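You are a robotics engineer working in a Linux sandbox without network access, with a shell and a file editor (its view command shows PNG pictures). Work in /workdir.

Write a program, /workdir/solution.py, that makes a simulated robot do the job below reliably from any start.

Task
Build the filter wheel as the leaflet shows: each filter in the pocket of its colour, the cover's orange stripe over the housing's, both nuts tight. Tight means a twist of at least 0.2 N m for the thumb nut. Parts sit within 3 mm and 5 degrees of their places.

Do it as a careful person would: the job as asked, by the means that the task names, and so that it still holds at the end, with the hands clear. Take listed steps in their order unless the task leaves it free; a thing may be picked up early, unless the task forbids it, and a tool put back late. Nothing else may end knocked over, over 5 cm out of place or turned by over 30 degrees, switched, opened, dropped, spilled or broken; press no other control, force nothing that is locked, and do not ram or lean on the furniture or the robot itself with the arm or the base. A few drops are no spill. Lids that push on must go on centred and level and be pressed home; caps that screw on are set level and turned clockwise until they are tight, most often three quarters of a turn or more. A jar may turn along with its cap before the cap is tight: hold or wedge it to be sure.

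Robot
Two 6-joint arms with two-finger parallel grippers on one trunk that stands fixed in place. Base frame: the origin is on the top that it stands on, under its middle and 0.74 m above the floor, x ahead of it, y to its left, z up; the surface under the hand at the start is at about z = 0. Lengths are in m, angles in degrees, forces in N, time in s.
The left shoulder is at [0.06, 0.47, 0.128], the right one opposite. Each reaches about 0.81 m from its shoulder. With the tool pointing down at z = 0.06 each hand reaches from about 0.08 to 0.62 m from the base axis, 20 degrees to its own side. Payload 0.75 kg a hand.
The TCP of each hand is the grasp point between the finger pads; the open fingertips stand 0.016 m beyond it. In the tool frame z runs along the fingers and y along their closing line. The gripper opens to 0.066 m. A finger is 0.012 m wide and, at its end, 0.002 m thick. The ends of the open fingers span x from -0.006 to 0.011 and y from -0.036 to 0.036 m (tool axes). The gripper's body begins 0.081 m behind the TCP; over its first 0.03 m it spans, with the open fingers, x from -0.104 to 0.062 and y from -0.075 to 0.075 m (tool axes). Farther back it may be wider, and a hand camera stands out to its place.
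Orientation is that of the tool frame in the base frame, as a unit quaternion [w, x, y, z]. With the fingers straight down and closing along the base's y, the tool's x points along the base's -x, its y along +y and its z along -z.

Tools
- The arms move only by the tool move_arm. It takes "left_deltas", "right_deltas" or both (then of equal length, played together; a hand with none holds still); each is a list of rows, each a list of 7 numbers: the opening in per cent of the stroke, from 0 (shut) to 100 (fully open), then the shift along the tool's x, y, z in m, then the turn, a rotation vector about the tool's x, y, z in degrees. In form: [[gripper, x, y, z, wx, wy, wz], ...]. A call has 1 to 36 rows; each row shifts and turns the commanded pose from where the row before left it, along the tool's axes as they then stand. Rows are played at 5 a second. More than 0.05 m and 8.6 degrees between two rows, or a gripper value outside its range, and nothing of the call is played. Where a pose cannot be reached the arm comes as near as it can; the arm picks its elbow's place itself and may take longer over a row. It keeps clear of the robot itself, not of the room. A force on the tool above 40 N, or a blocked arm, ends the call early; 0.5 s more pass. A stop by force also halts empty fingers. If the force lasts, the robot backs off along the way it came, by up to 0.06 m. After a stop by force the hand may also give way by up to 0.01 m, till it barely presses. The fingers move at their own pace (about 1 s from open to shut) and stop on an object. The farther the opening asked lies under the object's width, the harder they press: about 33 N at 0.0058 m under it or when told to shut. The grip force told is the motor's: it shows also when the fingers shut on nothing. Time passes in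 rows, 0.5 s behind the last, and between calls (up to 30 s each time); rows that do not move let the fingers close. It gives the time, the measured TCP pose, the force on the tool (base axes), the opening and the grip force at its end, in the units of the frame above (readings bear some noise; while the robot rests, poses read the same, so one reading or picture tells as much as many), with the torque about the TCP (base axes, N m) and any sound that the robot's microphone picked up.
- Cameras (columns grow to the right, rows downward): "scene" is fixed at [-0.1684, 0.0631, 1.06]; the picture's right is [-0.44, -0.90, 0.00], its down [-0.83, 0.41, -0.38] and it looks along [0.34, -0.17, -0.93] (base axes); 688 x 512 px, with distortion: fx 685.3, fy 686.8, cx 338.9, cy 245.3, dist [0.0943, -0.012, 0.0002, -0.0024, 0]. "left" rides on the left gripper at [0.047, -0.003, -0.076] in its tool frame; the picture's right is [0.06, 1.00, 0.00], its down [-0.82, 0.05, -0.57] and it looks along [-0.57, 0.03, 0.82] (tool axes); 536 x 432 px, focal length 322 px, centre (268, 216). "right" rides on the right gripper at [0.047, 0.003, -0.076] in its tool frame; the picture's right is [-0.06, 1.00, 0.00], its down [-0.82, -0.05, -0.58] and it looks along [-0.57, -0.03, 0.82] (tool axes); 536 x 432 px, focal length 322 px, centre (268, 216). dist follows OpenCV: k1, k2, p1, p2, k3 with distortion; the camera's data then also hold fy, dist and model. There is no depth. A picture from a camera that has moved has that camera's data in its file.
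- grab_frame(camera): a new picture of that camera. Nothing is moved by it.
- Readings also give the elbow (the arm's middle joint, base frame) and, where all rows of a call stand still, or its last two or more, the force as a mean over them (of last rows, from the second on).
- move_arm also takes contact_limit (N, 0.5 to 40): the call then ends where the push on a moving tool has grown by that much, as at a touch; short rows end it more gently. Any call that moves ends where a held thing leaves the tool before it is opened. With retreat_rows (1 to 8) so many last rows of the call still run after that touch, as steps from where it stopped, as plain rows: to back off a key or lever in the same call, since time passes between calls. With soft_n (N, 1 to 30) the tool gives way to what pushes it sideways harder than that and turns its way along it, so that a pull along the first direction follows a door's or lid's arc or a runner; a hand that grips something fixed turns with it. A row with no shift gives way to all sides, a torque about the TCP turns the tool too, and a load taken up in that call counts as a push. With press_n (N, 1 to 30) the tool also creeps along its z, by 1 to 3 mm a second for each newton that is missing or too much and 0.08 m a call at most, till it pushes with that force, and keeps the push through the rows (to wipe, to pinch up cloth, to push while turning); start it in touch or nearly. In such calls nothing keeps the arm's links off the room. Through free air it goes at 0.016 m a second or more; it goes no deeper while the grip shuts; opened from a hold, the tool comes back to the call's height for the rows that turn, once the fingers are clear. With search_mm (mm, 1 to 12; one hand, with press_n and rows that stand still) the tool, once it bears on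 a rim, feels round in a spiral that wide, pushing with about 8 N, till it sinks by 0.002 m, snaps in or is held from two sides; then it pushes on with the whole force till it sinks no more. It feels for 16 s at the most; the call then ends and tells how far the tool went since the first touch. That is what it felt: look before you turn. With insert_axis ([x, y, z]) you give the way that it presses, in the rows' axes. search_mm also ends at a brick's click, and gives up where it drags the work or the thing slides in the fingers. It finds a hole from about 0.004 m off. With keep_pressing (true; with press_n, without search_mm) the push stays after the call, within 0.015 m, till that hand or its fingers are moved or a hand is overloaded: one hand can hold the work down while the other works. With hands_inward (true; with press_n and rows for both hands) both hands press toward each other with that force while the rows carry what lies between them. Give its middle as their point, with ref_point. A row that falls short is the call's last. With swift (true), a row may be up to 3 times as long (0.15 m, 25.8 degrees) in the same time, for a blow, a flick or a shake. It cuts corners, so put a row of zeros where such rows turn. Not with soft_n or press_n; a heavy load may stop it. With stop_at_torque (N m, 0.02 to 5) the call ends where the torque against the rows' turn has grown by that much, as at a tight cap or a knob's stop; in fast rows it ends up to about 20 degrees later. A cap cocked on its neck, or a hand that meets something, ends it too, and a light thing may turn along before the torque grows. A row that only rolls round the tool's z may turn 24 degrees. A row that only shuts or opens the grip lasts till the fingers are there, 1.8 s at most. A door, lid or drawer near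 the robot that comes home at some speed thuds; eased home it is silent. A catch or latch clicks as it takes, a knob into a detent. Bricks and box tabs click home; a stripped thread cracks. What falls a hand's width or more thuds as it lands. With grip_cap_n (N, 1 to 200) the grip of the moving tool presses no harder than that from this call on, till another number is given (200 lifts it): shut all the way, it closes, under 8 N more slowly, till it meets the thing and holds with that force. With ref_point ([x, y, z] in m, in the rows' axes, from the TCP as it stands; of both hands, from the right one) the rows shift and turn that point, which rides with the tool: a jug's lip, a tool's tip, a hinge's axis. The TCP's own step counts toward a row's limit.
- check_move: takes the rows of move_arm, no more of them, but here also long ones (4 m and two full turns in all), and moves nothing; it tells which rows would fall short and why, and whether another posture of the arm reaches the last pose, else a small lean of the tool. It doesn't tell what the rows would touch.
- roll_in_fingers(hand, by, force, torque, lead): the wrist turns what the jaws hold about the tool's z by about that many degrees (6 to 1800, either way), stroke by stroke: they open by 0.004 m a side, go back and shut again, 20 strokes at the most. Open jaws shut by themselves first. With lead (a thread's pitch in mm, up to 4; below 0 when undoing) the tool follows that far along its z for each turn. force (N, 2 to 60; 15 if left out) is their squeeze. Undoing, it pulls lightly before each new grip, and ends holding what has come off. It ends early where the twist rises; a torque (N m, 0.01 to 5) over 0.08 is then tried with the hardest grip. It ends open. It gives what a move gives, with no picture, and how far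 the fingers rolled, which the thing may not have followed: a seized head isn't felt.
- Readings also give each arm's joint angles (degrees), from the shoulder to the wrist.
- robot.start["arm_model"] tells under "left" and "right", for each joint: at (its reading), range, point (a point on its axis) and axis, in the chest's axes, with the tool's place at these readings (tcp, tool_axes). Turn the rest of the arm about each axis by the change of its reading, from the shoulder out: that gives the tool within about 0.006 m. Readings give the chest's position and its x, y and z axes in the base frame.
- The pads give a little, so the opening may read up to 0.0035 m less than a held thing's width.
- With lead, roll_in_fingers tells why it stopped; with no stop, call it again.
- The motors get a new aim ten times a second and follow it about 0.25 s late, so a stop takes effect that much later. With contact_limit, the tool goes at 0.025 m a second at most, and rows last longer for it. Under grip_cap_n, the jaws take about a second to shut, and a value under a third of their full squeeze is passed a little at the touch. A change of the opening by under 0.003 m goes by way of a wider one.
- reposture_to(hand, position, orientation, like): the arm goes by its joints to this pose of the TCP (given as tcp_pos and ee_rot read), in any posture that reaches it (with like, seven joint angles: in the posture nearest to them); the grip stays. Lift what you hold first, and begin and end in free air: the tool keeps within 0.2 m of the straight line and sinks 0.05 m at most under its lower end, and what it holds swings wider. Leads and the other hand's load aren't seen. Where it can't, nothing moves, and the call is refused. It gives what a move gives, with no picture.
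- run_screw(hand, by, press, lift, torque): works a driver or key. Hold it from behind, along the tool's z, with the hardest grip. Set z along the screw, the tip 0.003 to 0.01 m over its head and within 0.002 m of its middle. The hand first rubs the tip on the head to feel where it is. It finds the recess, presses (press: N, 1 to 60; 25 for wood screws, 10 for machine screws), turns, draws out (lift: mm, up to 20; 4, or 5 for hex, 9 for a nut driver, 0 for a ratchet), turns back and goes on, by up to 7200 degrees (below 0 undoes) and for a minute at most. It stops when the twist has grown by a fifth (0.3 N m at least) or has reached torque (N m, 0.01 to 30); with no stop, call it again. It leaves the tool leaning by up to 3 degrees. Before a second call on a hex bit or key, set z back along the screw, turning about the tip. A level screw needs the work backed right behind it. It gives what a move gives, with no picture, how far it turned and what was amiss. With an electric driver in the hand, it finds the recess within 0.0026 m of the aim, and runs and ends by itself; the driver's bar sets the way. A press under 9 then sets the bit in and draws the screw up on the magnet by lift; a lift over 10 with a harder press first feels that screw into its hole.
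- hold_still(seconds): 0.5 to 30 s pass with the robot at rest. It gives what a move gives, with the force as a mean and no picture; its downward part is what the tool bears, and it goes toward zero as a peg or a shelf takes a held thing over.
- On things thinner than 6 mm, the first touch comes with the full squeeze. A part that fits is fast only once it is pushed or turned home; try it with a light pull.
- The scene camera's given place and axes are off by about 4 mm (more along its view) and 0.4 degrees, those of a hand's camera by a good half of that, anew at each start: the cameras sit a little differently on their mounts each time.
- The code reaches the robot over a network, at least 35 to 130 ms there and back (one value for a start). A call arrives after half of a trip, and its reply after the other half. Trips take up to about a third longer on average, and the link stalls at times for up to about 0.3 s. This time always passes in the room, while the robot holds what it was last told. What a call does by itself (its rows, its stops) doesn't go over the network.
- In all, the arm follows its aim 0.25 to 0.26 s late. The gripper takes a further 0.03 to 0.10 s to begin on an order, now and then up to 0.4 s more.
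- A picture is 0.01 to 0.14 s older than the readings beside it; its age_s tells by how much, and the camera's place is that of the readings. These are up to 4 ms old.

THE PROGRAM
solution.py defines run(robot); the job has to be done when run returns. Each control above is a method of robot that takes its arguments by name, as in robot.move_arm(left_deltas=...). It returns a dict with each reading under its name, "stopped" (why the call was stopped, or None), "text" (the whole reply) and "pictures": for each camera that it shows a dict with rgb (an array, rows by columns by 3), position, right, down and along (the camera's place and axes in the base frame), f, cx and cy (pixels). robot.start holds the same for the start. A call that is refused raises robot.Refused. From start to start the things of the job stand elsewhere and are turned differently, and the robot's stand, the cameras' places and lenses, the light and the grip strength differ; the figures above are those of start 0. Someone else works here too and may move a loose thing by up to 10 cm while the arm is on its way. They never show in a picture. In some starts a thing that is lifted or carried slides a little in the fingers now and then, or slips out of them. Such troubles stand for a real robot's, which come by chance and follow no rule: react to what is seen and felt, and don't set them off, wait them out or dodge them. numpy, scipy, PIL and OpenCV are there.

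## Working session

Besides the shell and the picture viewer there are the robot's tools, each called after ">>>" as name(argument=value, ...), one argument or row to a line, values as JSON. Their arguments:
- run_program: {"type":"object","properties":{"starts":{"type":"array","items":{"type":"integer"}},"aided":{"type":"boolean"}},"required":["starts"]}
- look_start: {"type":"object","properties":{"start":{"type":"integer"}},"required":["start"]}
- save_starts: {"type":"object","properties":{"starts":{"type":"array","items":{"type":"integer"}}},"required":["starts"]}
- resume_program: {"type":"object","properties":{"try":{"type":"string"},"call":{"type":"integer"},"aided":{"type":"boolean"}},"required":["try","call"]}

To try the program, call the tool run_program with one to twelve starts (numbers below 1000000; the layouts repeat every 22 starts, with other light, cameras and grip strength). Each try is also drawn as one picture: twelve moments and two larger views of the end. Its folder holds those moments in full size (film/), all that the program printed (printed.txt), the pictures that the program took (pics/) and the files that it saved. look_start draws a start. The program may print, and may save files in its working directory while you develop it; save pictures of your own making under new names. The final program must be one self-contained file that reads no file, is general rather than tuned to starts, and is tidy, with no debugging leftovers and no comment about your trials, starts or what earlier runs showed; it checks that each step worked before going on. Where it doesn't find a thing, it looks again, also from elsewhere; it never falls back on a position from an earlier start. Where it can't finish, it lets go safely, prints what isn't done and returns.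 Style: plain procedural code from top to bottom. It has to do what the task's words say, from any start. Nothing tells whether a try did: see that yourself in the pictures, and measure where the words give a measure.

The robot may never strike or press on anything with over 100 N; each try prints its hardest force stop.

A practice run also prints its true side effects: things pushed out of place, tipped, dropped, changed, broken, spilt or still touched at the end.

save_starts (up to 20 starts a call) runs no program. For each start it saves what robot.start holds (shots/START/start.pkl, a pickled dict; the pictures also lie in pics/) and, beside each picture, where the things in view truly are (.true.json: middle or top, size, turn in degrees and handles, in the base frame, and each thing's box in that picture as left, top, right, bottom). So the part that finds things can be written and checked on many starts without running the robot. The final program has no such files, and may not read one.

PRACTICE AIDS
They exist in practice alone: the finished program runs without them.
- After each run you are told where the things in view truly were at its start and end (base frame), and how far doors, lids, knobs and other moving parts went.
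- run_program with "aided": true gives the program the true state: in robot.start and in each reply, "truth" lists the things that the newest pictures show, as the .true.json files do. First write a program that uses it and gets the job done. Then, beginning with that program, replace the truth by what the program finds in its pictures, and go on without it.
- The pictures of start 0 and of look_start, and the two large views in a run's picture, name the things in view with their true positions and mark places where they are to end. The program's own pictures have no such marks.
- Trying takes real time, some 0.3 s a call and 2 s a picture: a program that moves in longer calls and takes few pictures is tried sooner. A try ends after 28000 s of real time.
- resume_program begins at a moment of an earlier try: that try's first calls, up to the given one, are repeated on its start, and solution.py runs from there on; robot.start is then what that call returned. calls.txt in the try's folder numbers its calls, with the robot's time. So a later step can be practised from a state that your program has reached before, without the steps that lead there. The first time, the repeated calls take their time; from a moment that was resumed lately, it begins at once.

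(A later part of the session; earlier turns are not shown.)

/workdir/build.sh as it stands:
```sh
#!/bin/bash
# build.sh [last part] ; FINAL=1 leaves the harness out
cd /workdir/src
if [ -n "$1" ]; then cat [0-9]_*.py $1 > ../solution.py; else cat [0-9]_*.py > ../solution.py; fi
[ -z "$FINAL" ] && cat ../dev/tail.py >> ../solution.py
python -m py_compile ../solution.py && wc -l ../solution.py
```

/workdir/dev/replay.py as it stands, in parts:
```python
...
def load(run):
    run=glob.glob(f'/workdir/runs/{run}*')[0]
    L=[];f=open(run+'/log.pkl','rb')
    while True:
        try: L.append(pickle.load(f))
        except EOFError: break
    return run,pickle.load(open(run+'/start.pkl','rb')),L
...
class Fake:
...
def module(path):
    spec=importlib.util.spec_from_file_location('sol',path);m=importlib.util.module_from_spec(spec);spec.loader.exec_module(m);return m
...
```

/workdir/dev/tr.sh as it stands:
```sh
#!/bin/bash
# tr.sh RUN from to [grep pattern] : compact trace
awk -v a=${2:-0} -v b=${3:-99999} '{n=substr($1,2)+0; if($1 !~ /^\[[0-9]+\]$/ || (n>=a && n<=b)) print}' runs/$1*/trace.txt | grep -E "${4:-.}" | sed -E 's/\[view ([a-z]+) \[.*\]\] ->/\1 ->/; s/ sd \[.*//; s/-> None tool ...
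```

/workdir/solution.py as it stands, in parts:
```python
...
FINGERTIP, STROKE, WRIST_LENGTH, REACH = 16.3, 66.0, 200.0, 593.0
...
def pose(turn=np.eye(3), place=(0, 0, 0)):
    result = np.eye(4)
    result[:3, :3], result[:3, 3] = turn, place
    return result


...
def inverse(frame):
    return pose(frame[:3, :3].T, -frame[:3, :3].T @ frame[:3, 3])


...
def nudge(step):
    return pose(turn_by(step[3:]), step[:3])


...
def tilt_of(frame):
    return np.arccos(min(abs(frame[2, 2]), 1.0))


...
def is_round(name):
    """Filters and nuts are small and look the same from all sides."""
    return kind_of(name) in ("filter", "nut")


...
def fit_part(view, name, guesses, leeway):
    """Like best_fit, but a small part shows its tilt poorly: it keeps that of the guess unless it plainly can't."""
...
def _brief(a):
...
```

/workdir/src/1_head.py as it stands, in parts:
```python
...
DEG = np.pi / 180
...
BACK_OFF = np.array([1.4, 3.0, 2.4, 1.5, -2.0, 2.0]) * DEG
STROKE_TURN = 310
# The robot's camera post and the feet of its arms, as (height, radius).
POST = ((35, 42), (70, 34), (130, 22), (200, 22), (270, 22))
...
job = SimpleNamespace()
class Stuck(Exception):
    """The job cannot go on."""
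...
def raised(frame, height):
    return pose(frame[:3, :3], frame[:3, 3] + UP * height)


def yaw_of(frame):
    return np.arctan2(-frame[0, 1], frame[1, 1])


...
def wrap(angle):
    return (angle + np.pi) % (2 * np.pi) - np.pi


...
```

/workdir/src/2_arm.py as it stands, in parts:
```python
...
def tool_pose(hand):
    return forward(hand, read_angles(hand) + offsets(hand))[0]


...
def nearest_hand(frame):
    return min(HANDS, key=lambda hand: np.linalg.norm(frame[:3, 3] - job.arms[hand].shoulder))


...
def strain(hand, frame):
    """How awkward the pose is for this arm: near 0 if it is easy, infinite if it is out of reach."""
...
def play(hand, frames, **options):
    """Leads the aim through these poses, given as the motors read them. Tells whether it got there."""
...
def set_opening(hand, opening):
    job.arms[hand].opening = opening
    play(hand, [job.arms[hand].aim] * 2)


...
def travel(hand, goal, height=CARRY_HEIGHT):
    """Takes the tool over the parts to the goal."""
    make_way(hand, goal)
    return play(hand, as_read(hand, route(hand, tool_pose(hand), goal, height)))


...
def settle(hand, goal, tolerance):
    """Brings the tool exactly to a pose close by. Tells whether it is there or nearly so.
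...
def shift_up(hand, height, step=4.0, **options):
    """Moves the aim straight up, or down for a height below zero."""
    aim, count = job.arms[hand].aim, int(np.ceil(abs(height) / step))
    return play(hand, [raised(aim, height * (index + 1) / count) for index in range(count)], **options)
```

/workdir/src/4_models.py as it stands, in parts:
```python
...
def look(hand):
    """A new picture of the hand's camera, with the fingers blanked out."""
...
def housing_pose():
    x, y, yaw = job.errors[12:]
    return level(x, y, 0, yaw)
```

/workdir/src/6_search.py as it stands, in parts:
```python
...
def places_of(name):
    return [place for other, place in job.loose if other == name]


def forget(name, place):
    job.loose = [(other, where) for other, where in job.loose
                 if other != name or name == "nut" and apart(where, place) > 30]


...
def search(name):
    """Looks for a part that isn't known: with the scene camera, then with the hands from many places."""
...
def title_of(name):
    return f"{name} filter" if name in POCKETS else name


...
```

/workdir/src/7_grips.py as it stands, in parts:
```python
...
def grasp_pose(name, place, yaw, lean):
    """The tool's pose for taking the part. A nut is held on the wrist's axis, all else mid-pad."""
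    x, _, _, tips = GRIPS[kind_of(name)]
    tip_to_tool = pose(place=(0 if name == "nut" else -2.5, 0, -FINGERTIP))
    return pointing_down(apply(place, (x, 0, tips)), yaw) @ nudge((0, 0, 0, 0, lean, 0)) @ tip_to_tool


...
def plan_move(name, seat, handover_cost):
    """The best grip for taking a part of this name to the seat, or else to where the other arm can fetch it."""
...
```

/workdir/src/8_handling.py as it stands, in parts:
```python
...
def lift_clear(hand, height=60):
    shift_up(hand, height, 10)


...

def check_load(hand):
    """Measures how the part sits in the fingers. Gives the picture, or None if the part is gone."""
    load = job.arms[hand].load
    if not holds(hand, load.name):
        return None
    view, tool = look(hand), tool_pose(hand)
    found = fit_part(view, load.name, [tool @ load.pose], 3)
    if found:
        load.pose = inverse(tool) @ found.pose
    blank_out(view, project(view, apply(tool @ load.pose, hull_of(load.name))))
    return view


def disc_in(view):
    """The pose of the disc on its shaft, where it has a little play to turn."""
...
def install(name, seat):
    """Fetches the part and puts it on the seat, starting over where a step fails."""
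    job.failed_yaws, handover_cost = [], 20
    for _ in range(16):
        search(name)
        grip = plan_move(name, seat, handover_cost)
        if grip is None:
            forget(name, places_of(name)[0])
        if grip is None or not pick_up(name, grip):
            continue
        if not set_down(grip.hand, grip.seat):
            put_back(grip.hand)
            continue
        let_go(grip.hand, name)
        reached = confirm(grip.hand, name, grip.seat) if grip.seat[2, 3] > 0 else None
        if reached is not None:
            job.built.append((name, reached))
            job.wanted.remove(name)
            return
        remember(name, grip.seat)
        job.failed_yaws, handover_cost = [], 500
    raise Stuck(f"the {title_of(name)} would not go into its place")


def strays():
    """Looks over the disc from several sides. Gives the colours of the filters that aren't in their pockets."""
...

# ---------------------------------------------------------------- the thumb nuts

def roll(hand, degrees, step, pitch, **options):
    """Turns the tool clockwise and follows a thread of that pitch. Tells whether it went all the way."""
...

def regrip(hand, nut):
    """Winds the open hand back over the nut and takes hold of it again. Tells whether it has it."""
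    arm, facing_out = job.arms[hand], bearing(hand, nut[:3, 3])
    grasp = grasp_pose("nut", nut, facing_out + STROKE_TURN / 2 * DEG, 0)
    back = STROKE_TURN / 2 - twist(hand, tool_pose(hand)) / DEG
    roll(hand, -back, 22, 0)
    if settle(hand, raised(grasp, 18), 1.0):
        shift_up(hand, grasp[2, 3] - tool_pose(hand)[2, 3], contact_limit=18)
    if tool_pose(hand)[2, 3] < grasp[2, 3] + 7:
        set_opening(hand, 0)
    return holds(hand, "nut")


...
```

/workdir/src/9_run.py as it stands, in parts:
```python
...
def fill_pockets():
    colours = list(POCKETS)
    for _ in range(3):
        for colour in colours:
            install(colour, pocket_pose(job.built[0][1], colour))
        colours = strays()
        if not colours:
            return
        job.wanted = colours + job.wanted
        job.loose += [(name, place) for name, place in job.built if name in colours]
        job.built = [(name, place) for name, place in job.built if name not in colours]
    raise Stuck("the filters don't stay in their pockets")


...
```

```bash
cd /workdir; python - <<'E'
import re
p='src/8_handling.py'; s=open(p).read()
s=s.replace('''    job.failed_yaws, handover_cost = [], 20
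    for _ in range(16):
        search(name)
        grip = plan_move(name, seat, handover_cost)
        if grip is None:
            forget(name, places_of(name)[0])
''','''    job.failed_yaws, handover_cost, patience = [], 20, 3
    for _ in range(16):
        search(name)
        grip = plan_move(name, seat, handover_cost)
        if grip is None:
            forget(name, places_of(name)[0])
            patience -= 1
        if not patience:
            raise Stuck(f"the {title_of(name)} lies where no hand can take it")
''')
s=s.replace('''# ---------------------------------------------------------------- the thumb nuts

def roll(hand''','''# ---------------------------------------------------------------- turning the disc and the nuts

def roll(hand''')
s=s.replace('''def regrip(hand, nut):''','''def disc_askew():
    """By how many degrees the disc was last seen turned against the housing."""
    return wrap(yaw_of(job.built[0][1]) - yaw_of(housing_pose())) / DEG


def square_disc():
    """Reaches in between the filters and turns the disc by its knob to the middle of its play."""
    hand, disc = nearest_hand(housing_pose()), job.built[0][1]
    grasps = [raised(grasp_pose("disc", disc, yaw_of(disc) + turn * DEG, 0), 4) for turn in range(0, 360, 36)]
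    grasp = min(grasps, key=lambda each: strain(hand, raised(each, 40)))
    job.arms[hand].opening = KNOB_OPENING
    if travel(hand, raised(grasp, 45)) and settle(hand, raised(grasp, 22), 0.8):
        shift_up(hand, grasp[2, 3] - tool_pose(hand)[2, 3], contact_limit=15)
    if tool_pose(hand)[2, 3] < grasp[2, 3] + 4:
        set_opening(hand, 0)
        for _ in range(4):
            disc_in(look(hand))
            if abs(disc_askew()) > 0.8:
                roll(hand, disc_askew(), 1.5, 0)
        set_opening(hand, KNOB_OPENING)
    lift_clear(hand)


def regrip(hand, nut):''')
open(p,'w').write(s)
p='src/1_head.py'; s=open(p).read()
s=s.replace('''STROKE_TURN = 310
''','''STROKE_TURN, KNOB_OPENING = 310, 38.0
''')
open(p,'w').write(s)
p='src/9_run.py'; s=open(p).read()
s=s.replace('''        colours = strays()
        if not colours:
            return
''','''        colours = strays()
        for _ in range(3):
            if not colours and abs(disc_askew()) > 2:
                square_disc()
                colours = strays()
        if not colours:
            return
''')
open(p,'w').write(s)
E
./build.sh
```

```text
1488 ../solution.py
```

>>> run_program(
  starts=[1100,1106,1108,1119,1120,1121],
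  aided=true,
)

```text
start 1100: the program ran to its end; ended at 926 s after 430 calls; force stops 0; side effects: none; picture: runs/026_start1100/film.png
truly, at the start (base frame, m): filter disc middle [0.29, 0.213, 0.012], turned -83.0 degrees; red filter middle [0.338, -0.103, 0.009], turned 142.0 degrees; yellow filter middle [0.156, -0.155, 0.009], turned 135.0 degrees; green filter middle [0.092, 0.298, 0.009], turned -122.0 degrees; purple filter middle [0.087, 0.173, 0.009], turned 139.0 degrees; clear cover middle [0.263, -0.341, 0.011], turned 157.0 degrees; thumb nut middle [0.015, 0.09, 0.008], turned -22.0 degrees; thumb nut middle [0.144, 0.183, 0.008], turned -180.0 degrees; leaflet middle [0.523, -0.057, 0.133], turned -85.0 degrees
truly, at the end (base frame, m): filter disc middle [0.225, 0.02, 0.023], turned -90.0 degrees; red filter middle [0.266, 0.02, 0.023], turned 91.0 degrees; yellow filter middle [0.237, -0.019, 0.023], turned -8.0 degrees; green filter middle [0.191, -0.004, 0.023], turned 174.0 degrees; blue filter middle [0.191, 0.045, 0.023], turned 51.0 degrees; purple filter middle [0.238, 0.06, 0.023], turned -69.0 degrees; clear cover middle [0.224, 0.021, 0.043], turned -90.0 degrees; thumb nut middle [0.165, 0.08, 0.045], turned -146.0 degrees; thumb nut middle [0.285, -0.04, 0.045], turned 50.0 degrees; leaflet middle [0.523, -0.057, 0.133], turned -85.0 degrees
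The filter wheel is built.
calls 430 clock 925.7 cpu 46.0

start 1106: the program ran to its end; ended at 810 s after 407 calls; force stops 0; side effects: none; picture: runs/026_start1106/film.png
truly, at the start (base frame, m): filter disc middle [0.342, 0.145, 0.012], turned 15.0 degrees; red filter middle [0.177, -0.364, 0.009], turned 162.0 degrees; yellow filter middle [0.093, -0.072, 0.009], turned -93.0 degrees; green filter middle [0.09, 0.2, 0.009], turned -19.0 degrees; blue filter middle [0.354, -0.145, 0.009], turned -93.0 degrees; purple filter middle [0.473, 0.259, 0.009], turned -63.0 degrees; clear cover middle [0.315, -0.316, 0.011], turned -163.0 degrees; thumb nut middle [0.155, 0.316, 0.008], turned -149.0 degrees; thumb nut middle [0.155, -0.066, 0.008], turned -156.0 degrees; leaflet middle [0.6, -0.069, 0.133], turned -90.0 degrees
truly, at the end (base frame, m): filter disc middle [0.275, -0.03, 0.023], turned -91.0 degrees; red filter middle [0.317, -0.03, 0.023], turned 120.0 degrees; yellow filter middle [0.288, -0.07, 0.023], turned 114.0 degrees; green filter middle [0.241, -0.054, 0.023], turned -84.0 degrees; blue filter middle [0.241, -0.005, 0.023], turned -29.0 degrees; purple filter middle [0.288, 0.01, 0.023], turned 39.0 degrees; clear cover middle [0.274, -0.029, 0.043], turned -90.0 degrees; thumb nut middle [0.215, 0.03, 0.045], turned -151.0 degrees; thumb nut middle [0.335, -0.09, 0.045], turned -62.0 degrees
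The filter wheel is built.
calls 407 clock 810.3 cpu 38.3

start 1108: the program ran to its end; ended at 987 s after 491 calls; force stops 0; side effects: none; picture: runs/026_start1108/film.png
truly, at the start (base frame, m): filter disc middle [0.3, 0.182, 0.012], turned -122.0 degrees; red filter middle [0.236, -0.342, 0.009], turned -40.0 degrees; yellow filter middle [0.055, -0.175, 0.009], turned -117.0 degrees; green filter middle [0.02, 0.099, 0.009], turned -169.0 degrees; blue filter middle [0.277, -0.272, 0.009], turned 140.0 degrees; purple filter middle [0.416, 0.007, 0.009], turned 156.0 degrees; clear cover middle [0.401, -0.192, 0.011], turned 0.0 degrees; thumb nut middle [0.082, 0.018, 0.008], turned -149.0 degrees; thumb nut middle [0.327, 0.309, 0.008], turned -37.0 degrees; leaflet middle [0.619, 0.066, 0.133], turned -93.0 degrees
truly, at the end (base frame, m): filter disc middle [0.275, 0.02, 0.023], turned -90.0 degrees; red filter middle [0.317, 0.021, 0.023], turned -80.0 degrees; yellow filter middle [0.288, -0.019, 0.023], turned 78.0 degrees; green filter middle [0.241, -0.004, 0.023], turned -65.0 degrees; blue filter middle [0.241, 0.044, 0.023], turned -113.0 degrees; purple filter middle [0.288, 0.06, 0.023], turned -81.0 degrees; clear cover middle [0.274, 0.021, 0.043], turned -90.0 degrees; thumb nut middle [0.215, 0.08, 0.045], turned 144.0 degrees; thumb nut middle [0.335, -0.04, 0.045], turned 25.0 degrees
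The filter wheel is built.
calls 491 clock 987.2 cpu 47.8

start 1119: the program ran to its end; ended at 951 s after 458 calls; force stops 0; side effects: none; picture: runs/026_start1119/film.png
truly, at the start (base frame, m): filter disc middle [0.318, 0.177, 0.012], turned -77.0 degrees; red filter middle [0.143, -0.096, 0.009], turned -15.0 degrees; yellow filter middle [0.136, -0.336, 0.009], turned 22.0 degrees; green filter middle [0.445, 0.265, 0.009], turned -90.0 degrees; blue filter middle [0.172, -0.18, 0.009], turned 41.0 degrees; purple filter middle [0.384, -0.031, 0.009], turned -116.0 degrees; clear cover middle [0.377, -0.234, 0.011], turned 105.0 degrees; thumb nut middle [0.058, 0.15, 0.008], turned 47.0 degrees; leaflet middle [0.629, -0.06, 0.133], turned -86.0 degrees
truly, at the end (base frame, m): filter disc middle [0.275, -0.03, 0.023], turned -90.0 degrees; red filter middle [0.317, -0.03, 0.023], turned -95.0 degrees; yellow filter middle [0.288, -0.07, 0.023], turned -112.0 degrees; green filter middle [0.241, -0.054, 0.023], turned 72.0 degrees; blue filter middle [0.241, -0.006, 0.023], turned 115.0 degrees; purple filter middle [0.288, 0.01, 0.023], turned 136.0 degrees; clear cover middle [0.275, -0.03, 0.043], turned -90.0 degrees; thumb nut middle [0.335, -0.09, 0.045], turned -9.0 degrees; thumb nut middle [0.215, 0.03, 0.045], turned 78.0 degrees
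The filter wheel is built.
calls 458 clock 950.6 cpu 49.3

start 1120: the program ran to its end; ended at 889 s after 425 calls; force stops 0; side effects: none; picture: runs/026_start1120/film.png
truly, at the start (base frame, m): filter disc middle [0.38, 0.135, 0.012], turned -18.0 degrees; red filter middle [0.121, -0.044, 0.009], turned 78.0 degrees; yellow filter middle [0.11, -0.338, 0.009], turned 57.0 degrees; green filter middle [0.229, 0.279, 0.009], turned -7.0 degrees; blue filter middle [0.035, -0.192, 0.009], turned -154.0 degrees; purple filter middle [0.243, 0.116, 0.009], turned 28.0 degrees; clear cover middle [0.37, -0.27, 0.011], turned -56.0 degrees; thumb nut middle [0.101, 0.064, 0.008], turned -79.0 degrees; thumb nut middle [0.171, 0.081, 0.008], turned 66.0 degrees
truly, at the end (base frame, m): filter disc middle [0.275, -0.03, 0.023], turned -88.0 degrees; red filter middle [0.317, -0.029, 0.023], turned -2.0 degrees; yellow filter middle [0.289, -0.069, 0.023], turned -85.0 degrees; green filter middle [0.242, -0.055, 0.023], turned -97.0 degrees; blue filter middle [0.241, -0.006, 0.023], turned -106.0 degrees; purple filter middle [0.287, 0.01, 0.023], turned 162.0 degrees; clear cover middle [0.275, -0.029, 0.043], turned -90.0 degrees; thumb nut middle [0.335, -0.09, 0.045], turned -66.0 degrees; thumb nut middle [0.215, 0.03, 0.045], turned 71.0 degrees
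The filter wheel is built.
calls 425 clock 888.6 cpu 40.6

start 1121: the program ran to its end; ended at 937 s after 468 calls; force stops 0; side effects: none; picture: runs/026_start1121/film.png
truly, at the start (base frame, m): filter disc middle [0.07, 0.219, 0.012], turned 63.0 degrees; red filter middle [0.291, -0.446, 0.009], turned 136.0 degrees; yellow filter middle [0.101, -0.182, 0.009], turned 162.0 degrees; green filter middle [0.238, 0.365, 0.009], turned 119.0 degrees; blue filter middle [0.193, -0.144, 0.009], turned -39.0 degrees; purple filter middle [0.418, 0.312, 0.009], turned 53.0 degrees; clear cover middle [0.361, -0.302, 0.011], turned 32.0 degrees; thumb nut middle [0.332, 0.093, 0.008], turned -20.0 degrees; thumb nut middle [0.285, 0.227, 0.008], turned 56.0 degrees; leaflet middle [0.622, 0.066, 0.133], turned -87.0 degrees
truly, at the end (base frame, m): filter disc middle [0.275, -0.03, 0.023], turned -91.0 degrees; red filter middle [0.317, -0.031, 0.023], turned 126.0 degrees; yellow filter middle [0.287, -0.07, 0.023], turned 9.0 degrees; green filter middle [0.241, -0.054, 0.023], turned 9.0 degrees; blue filter middle [0.242, -0.005, 0.023], turned 29.0 degrees; purple filter middle [0.289, 0.01, 0.023], turned 155.0 degrees; clear cover middle [0.275, -0.029, 0.043], turned -90.0 degrees; thumb nut middle [0.215, 0.03, 0.045], turned -21.0 degrees; thumb nut middle [0.335, -0.09, 0.045], turned 143.0 degrees
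The filter wheel is built.
calls 468 clock 937.5 cpu 47.3
```

```bash
cd /workdir; for r in 1100 1106 1108 1119 1120 1121; do echo "== $r"; W=170 dev/tr.sh 026_start$r 0 99999 'fit disc_in|strays' | awk '/strays/{printf "| %s ", $1} /disc_in/{for(i=1;i<=NF;i++) if($i ~ /^yaw=/) printf "%s ", substr($i,5)} END{print ""}';  W=170 dev/tr.sh 026_start$r 0 99999 'pick_up.*False|set_down.*False|confirm.*None|put_back|REFUSED|settle .* False|sits_well.*None|regrip.*False|choose_grip.*None|tighten.*->.*False|shift_up.*False' | head -12; done
```

```text
== 1100
-0.7 -1.6 -1.7 -1.8 -1.9 -2.0 -1.9 -2.2 -2.4 -2.4 -2.5 -2.5 -2.5 -2.5 -2.5 | [193] -2.5 -0.4 -0.3 -0.3 -0.2 -0.2 -0.2 -0.2 -0.2 | [206] 
== 1106
1.2 -2.5 -2.6 -4.8 -4.8 -4.1 -4.1 -3.8 -3.8 -2.3 -2.2 -2.2 -2.3 -2.3 -2.3 | [180] -2.4 -0.4 -0.4 -0.4 -0.4 -0.3 -0.4 -0.4 -0.4 | [197] 
== 1108
-0.4 -2.3 -2.2 0.6 0.5 1.5 1.7 1.9 1.7 3.4 3.4 3.4 3.4 3.4 3.4 | [194] 3.4 0.2 0.2 0.2 0.1 0.1 0.1 0.1 0.1 | [209] 
== 1119
-0.4 -0.8 -0.7 -0.9 -1.1 0.4 0.6 0.7 0.7 -0.2 -0.2 -0.2 -0.2 -0.2 -0.2 | [184] 
[103] pick_up [green grip(left cost=0.6 yaw=330 lean=0 from=<447.3 263.9 0.0 y-0.0 t0.0> seat=<244.3 -52.6 14.2 y-144.9 t0.1>)] -> False 
[107] pick_up [green grip(left cost=0.9 yaw=240 lean=0 from=<449.2 267.0 -3.3 y0.0 t0.1> seat=<244.3 -52.6 14.2 y-144.9 t0.1>)] -> False 
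[202] shift_up [right -33.38 3] -> False tool<316.7 -22.6 71.8 y173.7 t2.6> op=37.2 F=[-2.7, -4.3, -1.1] Tz=0.02 held=[-33.1 6.08 29.28] part<282.0 -24.5 44.0 y-0.5 t1.6>
[214] shift_up [right -32.95 3] -> False tool<316.4 -23.8 72.2 y173.6 t2.7> op=37.2 F=[3.3, 5.8, 2.3] Tz=0.02 held=[-33.57 6.35 28.65] part<281.3 -25.5 44.7 y-0.7 t1.1>
[221] shift_up [right -33.72 3] -> False tool<315.8 -23.7 72.8 y173.2 t2.8> op=36.6 F=[-0.9, -0.1, 0.2] Tz=-0.01 held=[-33.09 6.94 26.48] part<281.0 -26.0 47.7 y-0.7 t1.2
== 1120
0.0 0.6 0.7 1.7 1.6 1.6 1.6 -0.9 -1.0 1.9 1.9 1.9 1.9 1.9 1.9 | [199] 
[28] pick_up [disc grip(left cost=0.0 yaw=340 lean=0 from=<379.4 136.2 0.0 y72.0 t0.0> seat=<274.3 -29.5 12.0 y0.2 t0.0>)] -> False 
== 1121
0.3 -3.0 -3.0 -4.6 -4.8 -2.0 -1.7 -2.0 -2.2 -4.3 -4.0 -4.0 -4.0 -4.0 -4.0 | [191] -4.0 -0.5 -0.5 -0.5 -0.4 -0.4 -0.4 -0.5 -0.5 | [207] 
[44] shift_up [left -36.56 3] -> False tool<274.7 -31.3 62.6 y-152.1 t0.4> op=29.0 F=[-5.3, 14.8, -4.0] Tz=-0.03 held=[ 2.43 -0.08 26.41] part<276.7 -30.2 36.2 y0.4 t0.1>
[231] shift_up [right -32.51 3] -> False tool<319.0 -29.5 73.9 y177.6 t0.2> op=35.7 F=[-6.4, -10.1, -2.2] Tz=-0.06 held=[-41.84 3.28 24.97] part<277.1 -31.0 49.0 y-0.2 t0
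```

```bash
cd /workdir; W=230 dev/tr.sh 026_start1119 184 240 'choose_grip|fit_part|settle|shift_up|check_load|set_open|sits_well|move_arm|>' | cut -c1-215; W=230 dev/tr.sh 026_start1119 0 30 'learn'| tail -1
```

```text
[184] fit sits_well n=48 share=0.76 at [320.77 -29.93 14.83] yaw=-0.2 tilt=0.2 moved [-0.62 -0.5 -0.06] [-0.17 -0.02 0. ]
[184] sits_well [view red <321.6 -29.9 14.2 y-0.2 t0.3>] -> <320.8 -29.9 14.8 y-0.2 t0.2> 
[184] fit sits_well n=99 share=0.99 at [292.02 -69.09 14.69] yaw=-72.2 tilt=0.2 moved [-0.27 -0.13 -0.21] [-0.13 -0.16 0. ]
[184] sits_well [view yellow <292.5 -69.8 14.1 y-72.2 t0.3>] -> <292.0 -69.1 14.7 y-72.2 t0.2> 
[184] fit sits_well n=95 share=0.95 at [245.76 -53.84 14.36] yaw=-144.2 tilt=0.2 moved [-0.37 0.23 -0.21] [ 0.24 -0.04 0. ]
[184] sits_well [view green <245.6 -54.4 13.8 y-144.2 t0.3>] -> <245.8 -53.8 14.4 y-144.2 t0.2> 
[184] fit sits_well n=76 share=0.76 at [245.79 -5.33 14.29] yaw=143.8 tilt=0.1 moved [-0.72 0.5 -0.09] [0.09 0.11 0. ]
[184] sits_well [view blue <245.7 -5.0 13.7 y143.8 t0.3>] -> <245.8 -5.3 14.3 y143.8 t0.1> 
[184] fit sits_well n=74 share=0.74 at [291.95 10.07 14.52] yaw=71.8 tilt=0.1 moved [-0.68 0.36 -0.07] [-0.09 0.03 0. ]
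[184] sits_well [view purple <292.7 10.1 14.0 y71.8 t0.3>] -> <292.0 10.1 14.5 y71.8 t0.1> 
[184] strays [] -> [] 
[184] ## install [cover <279.0 -28.6 32.0 y0.0 t0.0>] t=360.7
[185] within_reach [right <341.3 -241.5 25.3 y10.0 t0.0>] -> True 
[186] within_reach [right <318.5 -28.3 57.3 y174.9 t0.0>] -> True 
[186] choose_grip [[172 items]] -> grip(right cost=0.6 yaw=10 lean=0 from=<379.4 -230.9 0.0 y-164.8 t0.0> seat=<279.0 -28.6 32.0 y0.0 t0.0>) 
[188] fit_part [view cover [<379.4 -230.9 0.0 y-164.8 t0.0> <381.0 -233.0 0.0 y-164.6 t0.0>] 10] -> fit<380.9 -233.0 1.3 y-164.5 t0.4> n=201 s=0.86 
[189] settle right True calls 1 goal [ 342.95 -243.72 51.85] miss [ 0.41 1.04 -0.7 ] [-0.25 -0.34 -0.21]
[190] fit_part [view cover [<380.9 -233.0 1.3 y-164.5 t0.4>] 3] -> fit<381.7 -233.0 1.7 y-164.6 t0.1> n=207 s=0.89 
[191] settle right True calls 1 goal [ 343.69 -243.71 52. ] miss [-0.33 0.18 -0.33] [-0.19 0.47 0.14]
[192] shift_up [right -25.33] -> True tool<344.1 -242.9 28.6 y9.8 t0.5> op=50.8 F=[1.2, 0.8, 3.9] Tz=0.08
[193] set_opening [right 0] tool<343.9 -243.0 28.1 y9.7 t0.5> op=35.3 F=[2.9, 2.1, 8.9] Tz=0.05
[194] shift_up [right 50 10] -> True tool<339.5 -245.0 64.7 y9.7 t2.3> op=35.3 F=[0.8, 0.1, -8.6] Tz=-0.04 held=[-39.18 3.44 26.12] part<376.6 -235.5 37.0 y-164.6 t2.0>
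[194] pick_up [cover grip(right cost=0.6 yaw=10 lean=0 from=<379.4 -230.9 0.0 y-164.8 t0.0> seat=<279.0 -28.6 32.0 y0.0 t0.0>)] -> True 
[199] settle right True calls 3 goal [318.11 -28.87 88.43] miss [ 0. -0.16 0.54] [-0.16 0.14 -0.02]
[200] fit_part [view cover [<279.1 -28.5 61.4 y0.0 t0.2>] 3] -> fit<284.9 -31.8 58.3 y0.1 t3.9> n=95 s=0.45 
[200] check_load [right] -> view tool<318.1 -28.7 87.9 y174.3 t0.8> op=35.3 F=[0.1, 0.2, 2.4] Tz=-0.02 held=[-33.1 6.08 29.28] part<284.9 -31.8 58.3 y0.1 t3.9>
[201] settle right True calls 1 goal [314.14 -25.7 89.29] miss [0.19 0.2 0.01] [ 0.11 0.16 -0.06]
[202] > move_arm stopped in row 12 (right hand): the force on the tool changed by as much as was asked; the commanded pose now lies on the row's line, as far along as the tool got | clock: 397.4 / stopped in row 12 
[202] shift_up [right -33.38 3] -> False tool<316.7 -22.6 71.8 y173.7 t2.6> op=37.2 F=[-2.7, -4.3, -1.1] Tz=0.02 held=[-33.1 6.08 29.28] part<282.0 -24.5 44.0 y-0.5 t1.6>
[203] fit_part [view cover [<282.0 -24.5 44.0 y-0.5 t1.6>] 3] -> None 
[203] check_load [right] -> view tool<316.7 -22.6 71.8 y173.7 t2.6> op=37.2 F=[-2.7, -4.3, -1.1] Tz=0.02 held=[-33.1 6.08 29.28] part<282.0 -24.5 44.0 y-0.5 t1.6>
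[204] shift_up [right 38.00 10] -> True tool<315.1 -24.6 94.6 y173.9 t3.5> op=35.3 F=[1.7, 1.6, -8.1] Tz=-0.03 held=[-33.1 6.08 29.28] part<279.8 -27.3 67.4 y-0.4 t0.2>
[206] settle right True calls 2 goal [314.14 -25.7 89.29] miss [ 0.39 -0.38 -0.2 ] [-0.13 0.12 -0.44]
[207] fit_part [view cover [<279.5 -28.6 62.1 y0.5 t0.2>] 3] -> fit<279.0 -28.8 62.8 y0.4 t1.4> n=95 s=0.45 
[207] check_load [right] -> view tool<314.6 -25.4 89.5 y174.7 t3.2> op=35.3 F=[1.8, 1.7, 2.6] Tz=0.02 held=[-33.57 6.35 28.65] part<279.0 -28.8 62.8 y0.4 t1.4>
[213] settle right True calls 6 goal [314.33 -25.96 89.05] miss [-0.15 0.23 0.62] [-0.26 -0.07 0.03]
[214] > move_arm stopped in row 11 (right hand): the force on the tool changed by as much as was asked; the commanded pose now lies on the row's line, as far along as the tool got | clock: 417.9 / stopped in row 11 
[214] shift_up [right -32.95 3] -> False tool<316.4 -23.8 72.2 y173.6 t2.7> op=37.2 F=[3.3, 5.8, 2.3] Tz=0.02 held=[-33.57 6.35 28.65] part<281.3 -25.5 44.7 y-0.7 t1.1>
[215] fit_part [view cover [<281.3 -25.5 44.7 y-0.7 t1.1>] 3] -> None 
[215] check_load [right] -> view tool<316.4 -23.8 72.2 y173.6 t2.7> op=37.2 F=[3.3, 5.8, 2.3] Tz=0.02 held=[-33.57 6.35 28.65] part<281.3 -25.5 44.7 y-0.7 t1.1>
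[216] shift_up [right 38.00 10] -> True tool<314.4 -26.6 94.7 y173.7 t3.0> op=35.5 F=[1.3, 1.4, -7.4] Tz=0.02 held=[-33.57 6.35 28.65] part<278.9 -29.0 67.9 y-0.6 t0.6>
[218] settle right True calls 2 goal [314.33 -25.96 89.05] miss [-0.35 0.18 -0.58] [ 0.08 0.09 -0.03]
[219] fit_part [view cover [<278.7 -28.7 62.5 y0.0 t0.1>] 3] -> fit<279.2 -29.4 64.7 y0.5 t0.6> n=98 s=0.47 
[219] check_load [right] -> view tool<314.0 -26.1 89.6 y174.4 t2.8> op=35.5 F=[0.5, 1.3, 1.5] Tz=0.04 held=[-33.09 6.94 26.48] part<279.2 -29.4 64.7 y0.5 t0.6>
[220] settle right True calls 1 goal [313.46 -26.31 86.73] miss [ 0.21 -0.28 -0.23] [-0.15 0.03 0.02]
[221] > move_arm stopped in row 12 (right hand): the force on the tool changed by as much as was asked; the commanded pose now lies on the row's line, as far along as the tool got | clock: 429.1 / stopped in row 12 
[221] shift_up [right -33.72 3] -> False tool<315.8 -23.7 72.8 y173.2 t2.8> op=36.6 F=[-0.9, -0.1, 0.2] Tz=-0.01 held=[-33.09 6.94 26.48] part<281.0 -26.0 47.7 y-0.7 t1.2>
[222] fit_part [view cover [<281.0 -26.0 47.7 y-0.7 t1.2>] 3] -> fit<274.4 -24.0 52.9 y-0.4 t5.5> n=149 s=0.72 
[222] check_load [right] -> view tool<315.8 -23.7 72.8 y173.2 t2.8> op=36.6 F=[-0.9, -0.1, 0.2] Tz=-0.01 held=[-40.19 5.6 21.64] part<274.4 -24.0 52.9 y-0.4 t5.5>
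[223] shift_up [right 38.00 10] -> True tool<313.4 -26.3 94.6 y173.4 t3.3> op=35.2 F=[0.7, 2.0, -7.2] Tz=-0.03 held=[-40.19 5.6 21.64] part<271.6 -27.3 75.4 y-0.0 t7.3>
[225] settle right True calls 2 goal [318.93 -29.37 84.78] miss [ 0.18 -0.44 -0.42] [-0.06 0.35 -0.21]
[226] fit_part [view cover [<279.3 -28.4 62.2 y0.2 t0.4>] 3] -> fit<280.5 -27.3 58.5 y0.6 t6.6> n=180 s=0.90 
[226] check_load [right] -> view tool<319.1 -29.0 85.2 y174.1 t5.6> op=35.2 F=[1.3, 1.5, 2.7] Tz=0.07 held=[-39.26 4.81 25.44] part<280.5 -27.3 58.5 y0.6 t6.6>
[230] settle right True calls 4 goal [320.84 -28.59 85.3 ] miss [-0.53 -0.38 1.07] [-0.17 0.05 0.26]
[231] shift_up [right -32.45 3] -> True tool<321.2 -28.3 55.3 y173.2 t3.1> op=35.2 F=[1.3, 0.6, 6.7] Tz=0.06 held=[-39.26 4.81 25.44] part<280.3 -28.2 32.0 y-0.3 t0.3>
[232] fit_part [view cover [<280.3 -28.2 32.0 y-0.3 t0.3>] 3] -> fit<280.5 -28.4 31.7 y0.1 t0.6> n=160 s=0.80 
[232] check_load [right] -> view tool<321.2 -28.3 55.3 y173.2 t3.1> op=35.2 F=[1.3, 0.6, 6.7] Tz=0.06 held=[-39.07 5.01 25.78] part<280.5 -28.4 31.7 y0.1 t0.6>
[232] set_down [right <279.0 -28.6 32.0 y0.0 t0.0>] -> True 
[233] set_opening [right 50.60] tool<321.3 -27.9 53.3 y173.2 t3.0> op=50.5 F=[3.5, 4.8, 4.8] Tz=0.01 held=[-39.07 5.01 25.78] part<280.6 -27.9 29.6 y0.1 t0.9>
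[234] shift_up [right 60 10] -> True tool<318.4 -30.4 94.6 y173.3 t4.1> op=50.4 F=[0.7, 1.6, -6.4] Tz=-0.03
[235] fit sits_well n=194 share=0.83 at [280.44 -28.29 31.84] yaw=-0.2 tilt=0.7 moved [ 1.45 0.29 -0.16] [ 0.27 -0.65 -0.19]
[235] sits_well [view cover <279.0 -28.6 32.0 y0.0 t0.0>] -> <280.4 -28.3 31.8 y-0.2 t0.7> 
[235] confirm [right cover <279.0 -28.6 32.0 y0.0 t0.0>] -> <280.4 -28.3 31.8 y-0.2 t0.7> 
[235] install [cover <279.0 -28.6 32.0 y0.0 t0.0>] -> None 
[235] ## install [nut <339.0 -88.6 43.4 y135.0 t0.0>] t=449.6
[235] free_spot [nut <63.6 150.7 0.0 y-0.0 t0.0>] -> <110.0 0.0 0.0 y-0.0 t0.0> 
[235] free_spot [nut <308.2 330.5 0.0 y-0.0 t0.0>] -> <110.0 0.0 0.0 y-0.0 t0.0> 
[236] within_reach [left <308.2 330.5 21.8 y-30.0 t0.0>] -> True 
[239] within_reach [left <110.0 0.0 21.8 y-0.0 t0.0>] -> True 
[239] choose_grip [[500 items]] -> grip(left cost=20.3 yaw=330 lean=0 from=<308.2 330.5 0.0 y-0.0 t0.0> seat=<110.0 0.0 0.0 y-0.0 t0.0>) 
[24] learn_offsets [left fit<278.1 -29.6 0.4 y0.0 t0.2> n=241 s=0.92] -> None <279.0 -28.6 0.0 y0.0 t0.0> [ 1.28 0.62 -0.15 -3.39 -1.48 -3.58 -0.32 0.02 -0.17 0.57 -0.95 2.51]
```

```bash
cd /workdir; cat dev/replay.py | head -50; cat runs/02[0236]_*/trace.txt | grep -B1 '= check_load' | grep fit_part | sed -E 's/.*\[view ([a-z]+) .*-> /\1 /' | awk '{k=$1; if(k~/red|yellow|green|blue|purple/)k="filter"; s=$NF; if($2=="None")b="None"; else {b=substr(s,3,3)}; c[k" "b]++} END{for(x in c)print x,c[x]}' | sort
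```

```text
"""replay.py RUN [solution file] : re-runs a solution against a logged run; draws the fits into view/fits"""
import sys, pickle, os, numpy as np, cv2, importlib.util, glob
def load(run):
    run=glob.glob(f'/workdir/runs/{run}*')[0]
    L=[];f=open(run+'/log.pkl','rb')
    while True:
        try: L.append(pickle.load(f))
        except EOFError: break
    return run,pickle.load(open(run+'/start.pkl','rb')),L
class Done(BaseException): pass
class Fake:
    class Refused(Exception): pass
    def __init__(s,start,L,stop): s.start=start;s.L=L;s.n=0;s.t=open('/tmp/trace.txt','w');s.stop=stop;s.truth=start.get('truth')
    def __getattr__(s,name):
        def call(**kw):
            if s.n>=min(len(s.L),s.stop) or s.L[s.n][0]!=name: print('replay ends at',s.n,name); raise Done
            r=s.L[s.n][2];s.n+=1
            if isinstance(r,str): raise s.Refused(r)
            if r.get('truth'): s.truth=r['truth']
            return r
        return call
def follow(run,path):
    """replays even when the number of settle moves differs"""
    run,start,L=load(run);m=module(path);m.DRAW['on']=True
    class Fake_(Fake):
        def __getattr__(s,name):
            def call(**kw):
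                if s.n>=len(s.L): raise Done
                if name=='grab_frame':
                    while s.L[s.n][0]!='grab_frame': m.job.reply=s.L[s.n][2]; s.n+=1
                elif s.L[s.n][0]=='grab_frame': return m.job.reply
                s.n+=1;return s.L[s.n-1][2]
            return call
    Fake_.__name__='Fake';f=Fake_(start,L,10**9)
    def settle(hand,goal,tolerance=0):
        while f.L[f.n][0]=='move_arm' and len(list(f.L[f.n][1].values())[0])==6 and 'contact_limit' not in f.L[f.n][1]: m.job.reply=f.L[f.n][2];f.n+=1
        return True
    m.settle=settle
    try: m.run(f)
    except Done: pass
    return m
def module(path):
    spec=importlib.util.spec_from_file_location('sol',path);m=importlib.util.module_from_spec(spec);spec.loader.exec_module(m);return m
def replay(run,path=None,stop=10**9):
    run,start,L=load(run);m=module(path or run+'/solution.py');m.DRAW['on']=True
    try: m.run(Fake(start,L,stop))
    except Done: pass
    return m
def drawfit(f,s=2,gam=.65):
    n,who,img,free,(px,res)=f
cover 0.4 4
cover 0.7 3
cover 0.8 15
cover 0.9 12
cover None 4
disc 0.9 36
filter 0.5 1
filter 0.7 8
filter 0.8 23
filter 0.9 122
filter 1.0 4
nut 0.8 6
nut 0.9 64
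nut 1.0 8
```

```bash
cd /workdir; cat > dev/loads.py <<'E'
import sys,glob,pickle,os
sys.path.insert(0,'/workdir/dev'); from replay import *
from types import SimpleNamespace
from multiprocessing import Pool
def one(run):
    out=[]
    run,start,L=load(os.path.basename(run)); m=module(run+'/solution.py')
    if not hasattr(m,'fit_part'): return out
    f0=m.fit_part
    def fp(view,name,guesses,leeway):
        who=sys._getframe(2).f_code.co_name if sys._getframe(1).f_code.co_name=='f' else sys._getframe(1).f_code.co_name
        v=SimpleNamespace(**vars(view)); v.image=v.image.astype(np.uint8)
        r=f0(view,name,guesses,leeway)
        if who=='check_load':
            hand=[h for h in m.HANDS if m.job.arms[h].load][0]
            out.append((os.path.basename(run),m.job.robot.n,name,v,guesses[0],m.tool_pose(hand),r and r.share,r and r.pose))
        return r
    m.fit_part=fp
    try: m.run(Fake(start,L,10**9))
    except Done: pass
    return out
if __name__=='__main__':
    os.chdir('/tmp')
    runs=sorted(sum((glob.glob(f'/workdir/runs/{p}*') for p in sys.argv[1:]),[]))
    with Pool(4) as p: res=sum(p.map(one,runs),[])
    pickle.dump(res,open('/tmp/loads.pkl','wb')); print(len(res))
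E
nproc; time python dev/loads.py 023 026 022 | tail -3
cat > dev/loads2.py <<'E'
import sys,pickle
sys.path.insert(0,'/workdir/dev'); from replay import *
m=module('/workdir/solution.py'); R=pickle.load(open('/tmp/loads.pkl','rb'))
for run,n,name,v,g,tool,share,p in R:
    if (share or 0)>0.8 and name!='cover' : continue
    v.image=v.image.astype(np.float32)
    row=[]
    for a in (0,-4,4,-8,8,-14,14):
        piv=tool@m.pose(place=(2.5,0,11))
        g2=piv@m.nudge((0,0,0,0,a*m.DEG,0))@m.inverse(piv)@g
        r=m.fit_part(v,name,[g2],3)
        row.append('   --    ' if not r else f'{r.share:.2f}/{m.tilt_of(r.pose)/m.DEG:4.1f}')
    print(run[-4:],n,name,' '.join(row))
E
python dev/loads2.py
```

```text
2
The filter wheel is built.
calls 468 clock 937.5 cpu 268.4
310
Still running in the background as job /tmp/bash_jobs.1000/1fc4effc4921 (pid 5851).
real	8m18.373s
user	14m38.093s
sys	0m33.480s
```

```bash
tail -n +4 /tmp/bash_jobs.1000/1fc4effc4921/stdout
```

```text
310
1109 133 green 0.79/ 0.2 0.68/ 3.4 0.51/ 4.1 0.81/ 1.1 0.47/ 7.9 0.80/ 1.4 0.50/ 6.4
1109 205 cover 0.94/ 1.0 0.94/ 1.0 0.94/ 1.0 0.94/ 1.0 0.94/ 1.0    --        --    
1109 208 cover 0.89/ 0.5 0.89/ 0.5 0.70/ 3.1 0.90/ 0.5 0.89/ 0.5    --        --    
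1110 109 green 0.78/ 0.3 0.63/ 3.6 0.54/ 3.9 0.80/ 1.4 0.51/ 7.6 0.80/ 1.8 0.46/ 6.0
1110 176 cover 0.88/ 1.0 0.88/ 1.0 0.55/ 3.2 0.46/ 1.2 0.51/ 4.6    --        --    
1110 179 cover 0.87/ 0.6 0.88/ 0.6 0.57/ 3.0    --     0.58/ 3.0    --        --    
1111 181 cover 0.91/ 0.1 0.57/ 0.5 0.47/ 2.2    --        --        --        --    
1111 184 cover 0.80/ 0.4 0.51/ 0.6 0.51/ 3.0    --        --        --        --    
1112 163 green 0.78/ 0.4 0.65/ 4.0 0.79/ 1.0 0.76/ 1.6 0.45/ 7.5 0.76/ 2.1 0.46/ 6.9
1112 253 cover 0.91/ 0.6 0.91/ 0.6 0.91/ 0.6 0.91/ 0.6 0.90/ 0.6    --        --    
1112 264 cover 0.88/ 0.8 0.87/ 0.8 0.65/ 3.7 0.54/ 0.2 0.65/ 3.7    --        --    
1113 199 cover 0.80/ 3.8 0.80/ 3.8 0.80/ 3.8 0.51/ 3.5 0.80/ 3.8    --        --    
1113 203 cover 0.85/ 0.2 0.85/ 0.2 0.69/ 3.2 0.85/ 0.2 0.68/ 3.2    --        --    
1115 147 green 0.75/ 0.5 0.65/ 3.6 0.79/ 0.8 0.79/ 1.1 0.51/ 7.7 0.77/ 1.4 0.46/ 7.1
1115 236 cover 0.84/ 0.5 0.60/ 1.4 0.50/ 2.3    --     0.45/ 5.0    --        --    
1115 243 cover 0.84/ 0.4 0.51/ 0.4 0.65/ 3.4    --     0.67/ 3.4    --        --    
1116 202 cover    --        --     0.86/ 6.0    --     0.86/ 6.0    --        --    
1116 208 cover 0.82/ 0.4    --     0.57/ 3.0    --        --        --        --    
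1117 210 cover 0.87/ 0.3 0.87/ 0.3 0.87/ 0.3 0.87/ 0.3 0.87/ 0.3    --        --    
1117 213 cover 0.91/ 0.4 0.91/ 0.4 0.65/ 3.0 0.91/ 0.4 0.91/ 0.4 0.48/16.9 0.57/ 2.7
1118 118 green 0.77/ 0.3 0.67/ 3.5 0.45/ 3.9 0.78/ 1.2 0.49/ 4.4 0.54/14.0 0.46/ 4.0
1118 187 cover 0.91/ 0.3 0.50/ 1.3 0.51/ 1.9    --        --        --        --    
1118 190 cover 0.81/ 0.5 0.46/ 1.9 0.58/ 3.2    --        --        --        --    
1100 223 cover 0.95/ 0.5 0.62/ 0.8 0.50/ 4.2    --     0.45/ 5.9    --        --    
1100 226 cover 0.83/ 0.4 0.48/ 2.0 0.60/ 3.2    --        --        --        --    
1106 210 cover 0.93/ 0.6 0.64/ 0.3 0.45/ 2.3    --        --        --        --    
1106 215 cover 0.79/ 0.6    --     0.55/ 3.3    --        --        --        --    
1108 231 cover 0.92/ 0.6 0.92/ 0.6 0.92/ 0.6    --     0.54/ 2.5    --        --    
1108 234 cover 0.86/ 0.5 0.86/ 0.5 0.59/ 3.0    --     0.58/ 3.1    --        --    
1119 133 green 0.74/ 0.2 0.65/ 3.5 0.77/ 0.7 0.59/ 7.4 0.47/ 3.0 0.78/ 1.4    --    
1119 200 cover 0.45/ 3.9    --     0.92/ 5.1    --     0.92/ 5.1    --        --    
1119 203 cover    --     0.48/ 8.9    --        --        --        --        --    
1119 207 cover 0.45/ 1.4    --     0.93/ 2.0    --     0.47/ 3.7    --        --    
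1119 215 cover    --     0.51/ 6.6    --        --        --        --        --    
1119 219 cover 0.47/ 0.6    --     0.92/ 1.4    --     0.45/ 3.4    --        --    
1119 222 cover 0.72/ 5.5    --        --        --        --        --        --    
1119 226 cover 0.90/ 6.6    --     0.90/ 6.6    --     0.47/ 7.2    --        --    
1119 232 cover 0.80/ 0.6 0.47/ 1.7 0.59/ 3.0    --        --        --        --    
1120 137 green 0.71/ 0.5 0.66/ 4.0 0.74/ 0.4 0.61/ 7.8 0.47/ 5.0 0.51/13.9 0.46/ 4.1
1120 218 cover 0.93/ 0.2 0.93/ 0.2 0.93/ 0.2 0.93/ 0.2 0.93/ 0.2    --        --    
1120 224 cover 0.95/ 0.5 0.95/ 0.5 0.69/ 2.7 0.95/ 0.5 0.95/ 0.5    --     0.71/ 1.7
1121 128 green 0.77/ 0.3 0.63/ 4.0 0.52/ 8.4 0.62/ 8.1 0.52/ 8.1 0.60/14.4 0.55/ 9.0
1121 137 green 0.55/ 0.3 0.48/ 4.0 0.65/ 3.7 0.53/ 8.1 0.46/ 7.7 0.50/14.2    --    
1121 221 cover    --        --     0.89/ 4.5    --     0.46/ 6.2    --        --    
1121 232 cover 0.90/ 4.2 0.90/ 4.2    --        --        --        --        --    
1121 237 cover 0.48/ 3.6 0.90/ 4.3 0.90/ 4.3    --     0.45/ 6.0    --        --    
1121 248 cover 0.79/ 0.4 0.55/ 0.6 0.58/ 2.7    --        --        --        --    
```

```bash
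cd /workdir; python - <<'E'
p='src/8_handling.py'; s=open(p).read()
s=s.replace('''def check_load(hand):''','''def fit_load(view, tool, load):
    """Fits the part in the hand. A wide one may have swivelled or sunk between the pads."""
    found = fit_part(view, load.name, [tool @ load.pose], 3)
    if is_round(load.name) or found and found.share > 0.75:
        return found
    pads = pose(place=(2.5, 0, FINGERTIP - 5))
    slips = [nudge((0, 0, sunk, 0, swivel * DEG, 0)) for swivel in range(-12, 13, 3) for sunk in (0, 3)]
    found = fit_part(view, load.name, [tool @ pads @ slip @ inverse(pads) @ load.pose for slip in slips], 3)
    return found if found and found.share > 0.6 else None


def check_load(hand):''')
s=s.replace('''    found = fit_part(view, load.name, [tool @ load.pose], 3)
    if found:
        load.pose''','''    found = fit_load(view, tool, load)
    if found:
        load.pose''')
open(p,'w').write(s)
E
./build.sh; cat > dev/loads2.py <<'E'
import sys,pickle,time
sys.path.insert(0,'/workdir/dev'); from replay import *
from types import SimpleNamespace
m=module('/workdir/solution.py'); R=pickle.load(open('/tmp/loads.pkl','rb'))
for run,n,name,v,g,tool,share,p in R:
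    if (share or 0)>0.75 or name!='cover' : continue
    v.image=v.image.astype(np.float32); t=time.time()
    r=m.fit_load(v,tool,SimpleNamespace(name=name,pose=m.inverse(tool)@g))
    print(run[-4:],n,name,share,m._brief(g),'->',m._brief(r),round(time.time()-t,1))
E
python dev/loads2.py
```

```text
1499 ../solution.py
1116 202 cover None <272.3 -32.7 63.0 y-0.1 t0.3> -> fit<273.1 -35.0 58.3 y1.0 t6.0> n=179 s=0.86 5.7
1119 200 cover 0.4523809523809524 <279.1 -28.5 61.4 y0.0 t0.2> -> fit<280.4 -29.6 56.5 y0.5 t5.1> n=186 s=0.92 5.7
1119 203 cover None <282.0 -24.5 44.0 y-0.5 t1.6> -> None 5.4
1119 207 cover 0.45454545454545453 <279.5 -28.6 62.1 y0.5 t0.2> -> fit<274.6 -26.6 61.8 y0.7 t2.0> n=186 s=0.93 5.6
1119 215 cover None <281.3 -25.5 44.7 y-0.7 t1.1> -> None 5.9
1119 219 cover 0.47115384615384615 <278.7 -28.7 62.5 y0.0 t0.1> -> fit<274.0 -26.8 62.7 y1.0 t1.4> n=187 s=0.93 6.1
1119 222 cover 0.7198067632850241 <281.0 -26.0 47.7 y-0.7 t1.2> -> fit<274.4 -24.0 52.9 y-0.4 t5.5> n=149 s=0.72 5.5
1121 221 cover None <276.6 -30.0 59.7 y-0.3 t0.5> -> fit<278.0 -30.0 56.1 y1.9 t4.5> n=186 s=0.89 5.8
1121 237 cover 0.4782608695652174 <277.5 -30.9 63.1 y0.1 t0.3> -> fit<278.6 -29.9 60.0 y-0.9 t4.3> n=187 s=0.90 5.8
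```

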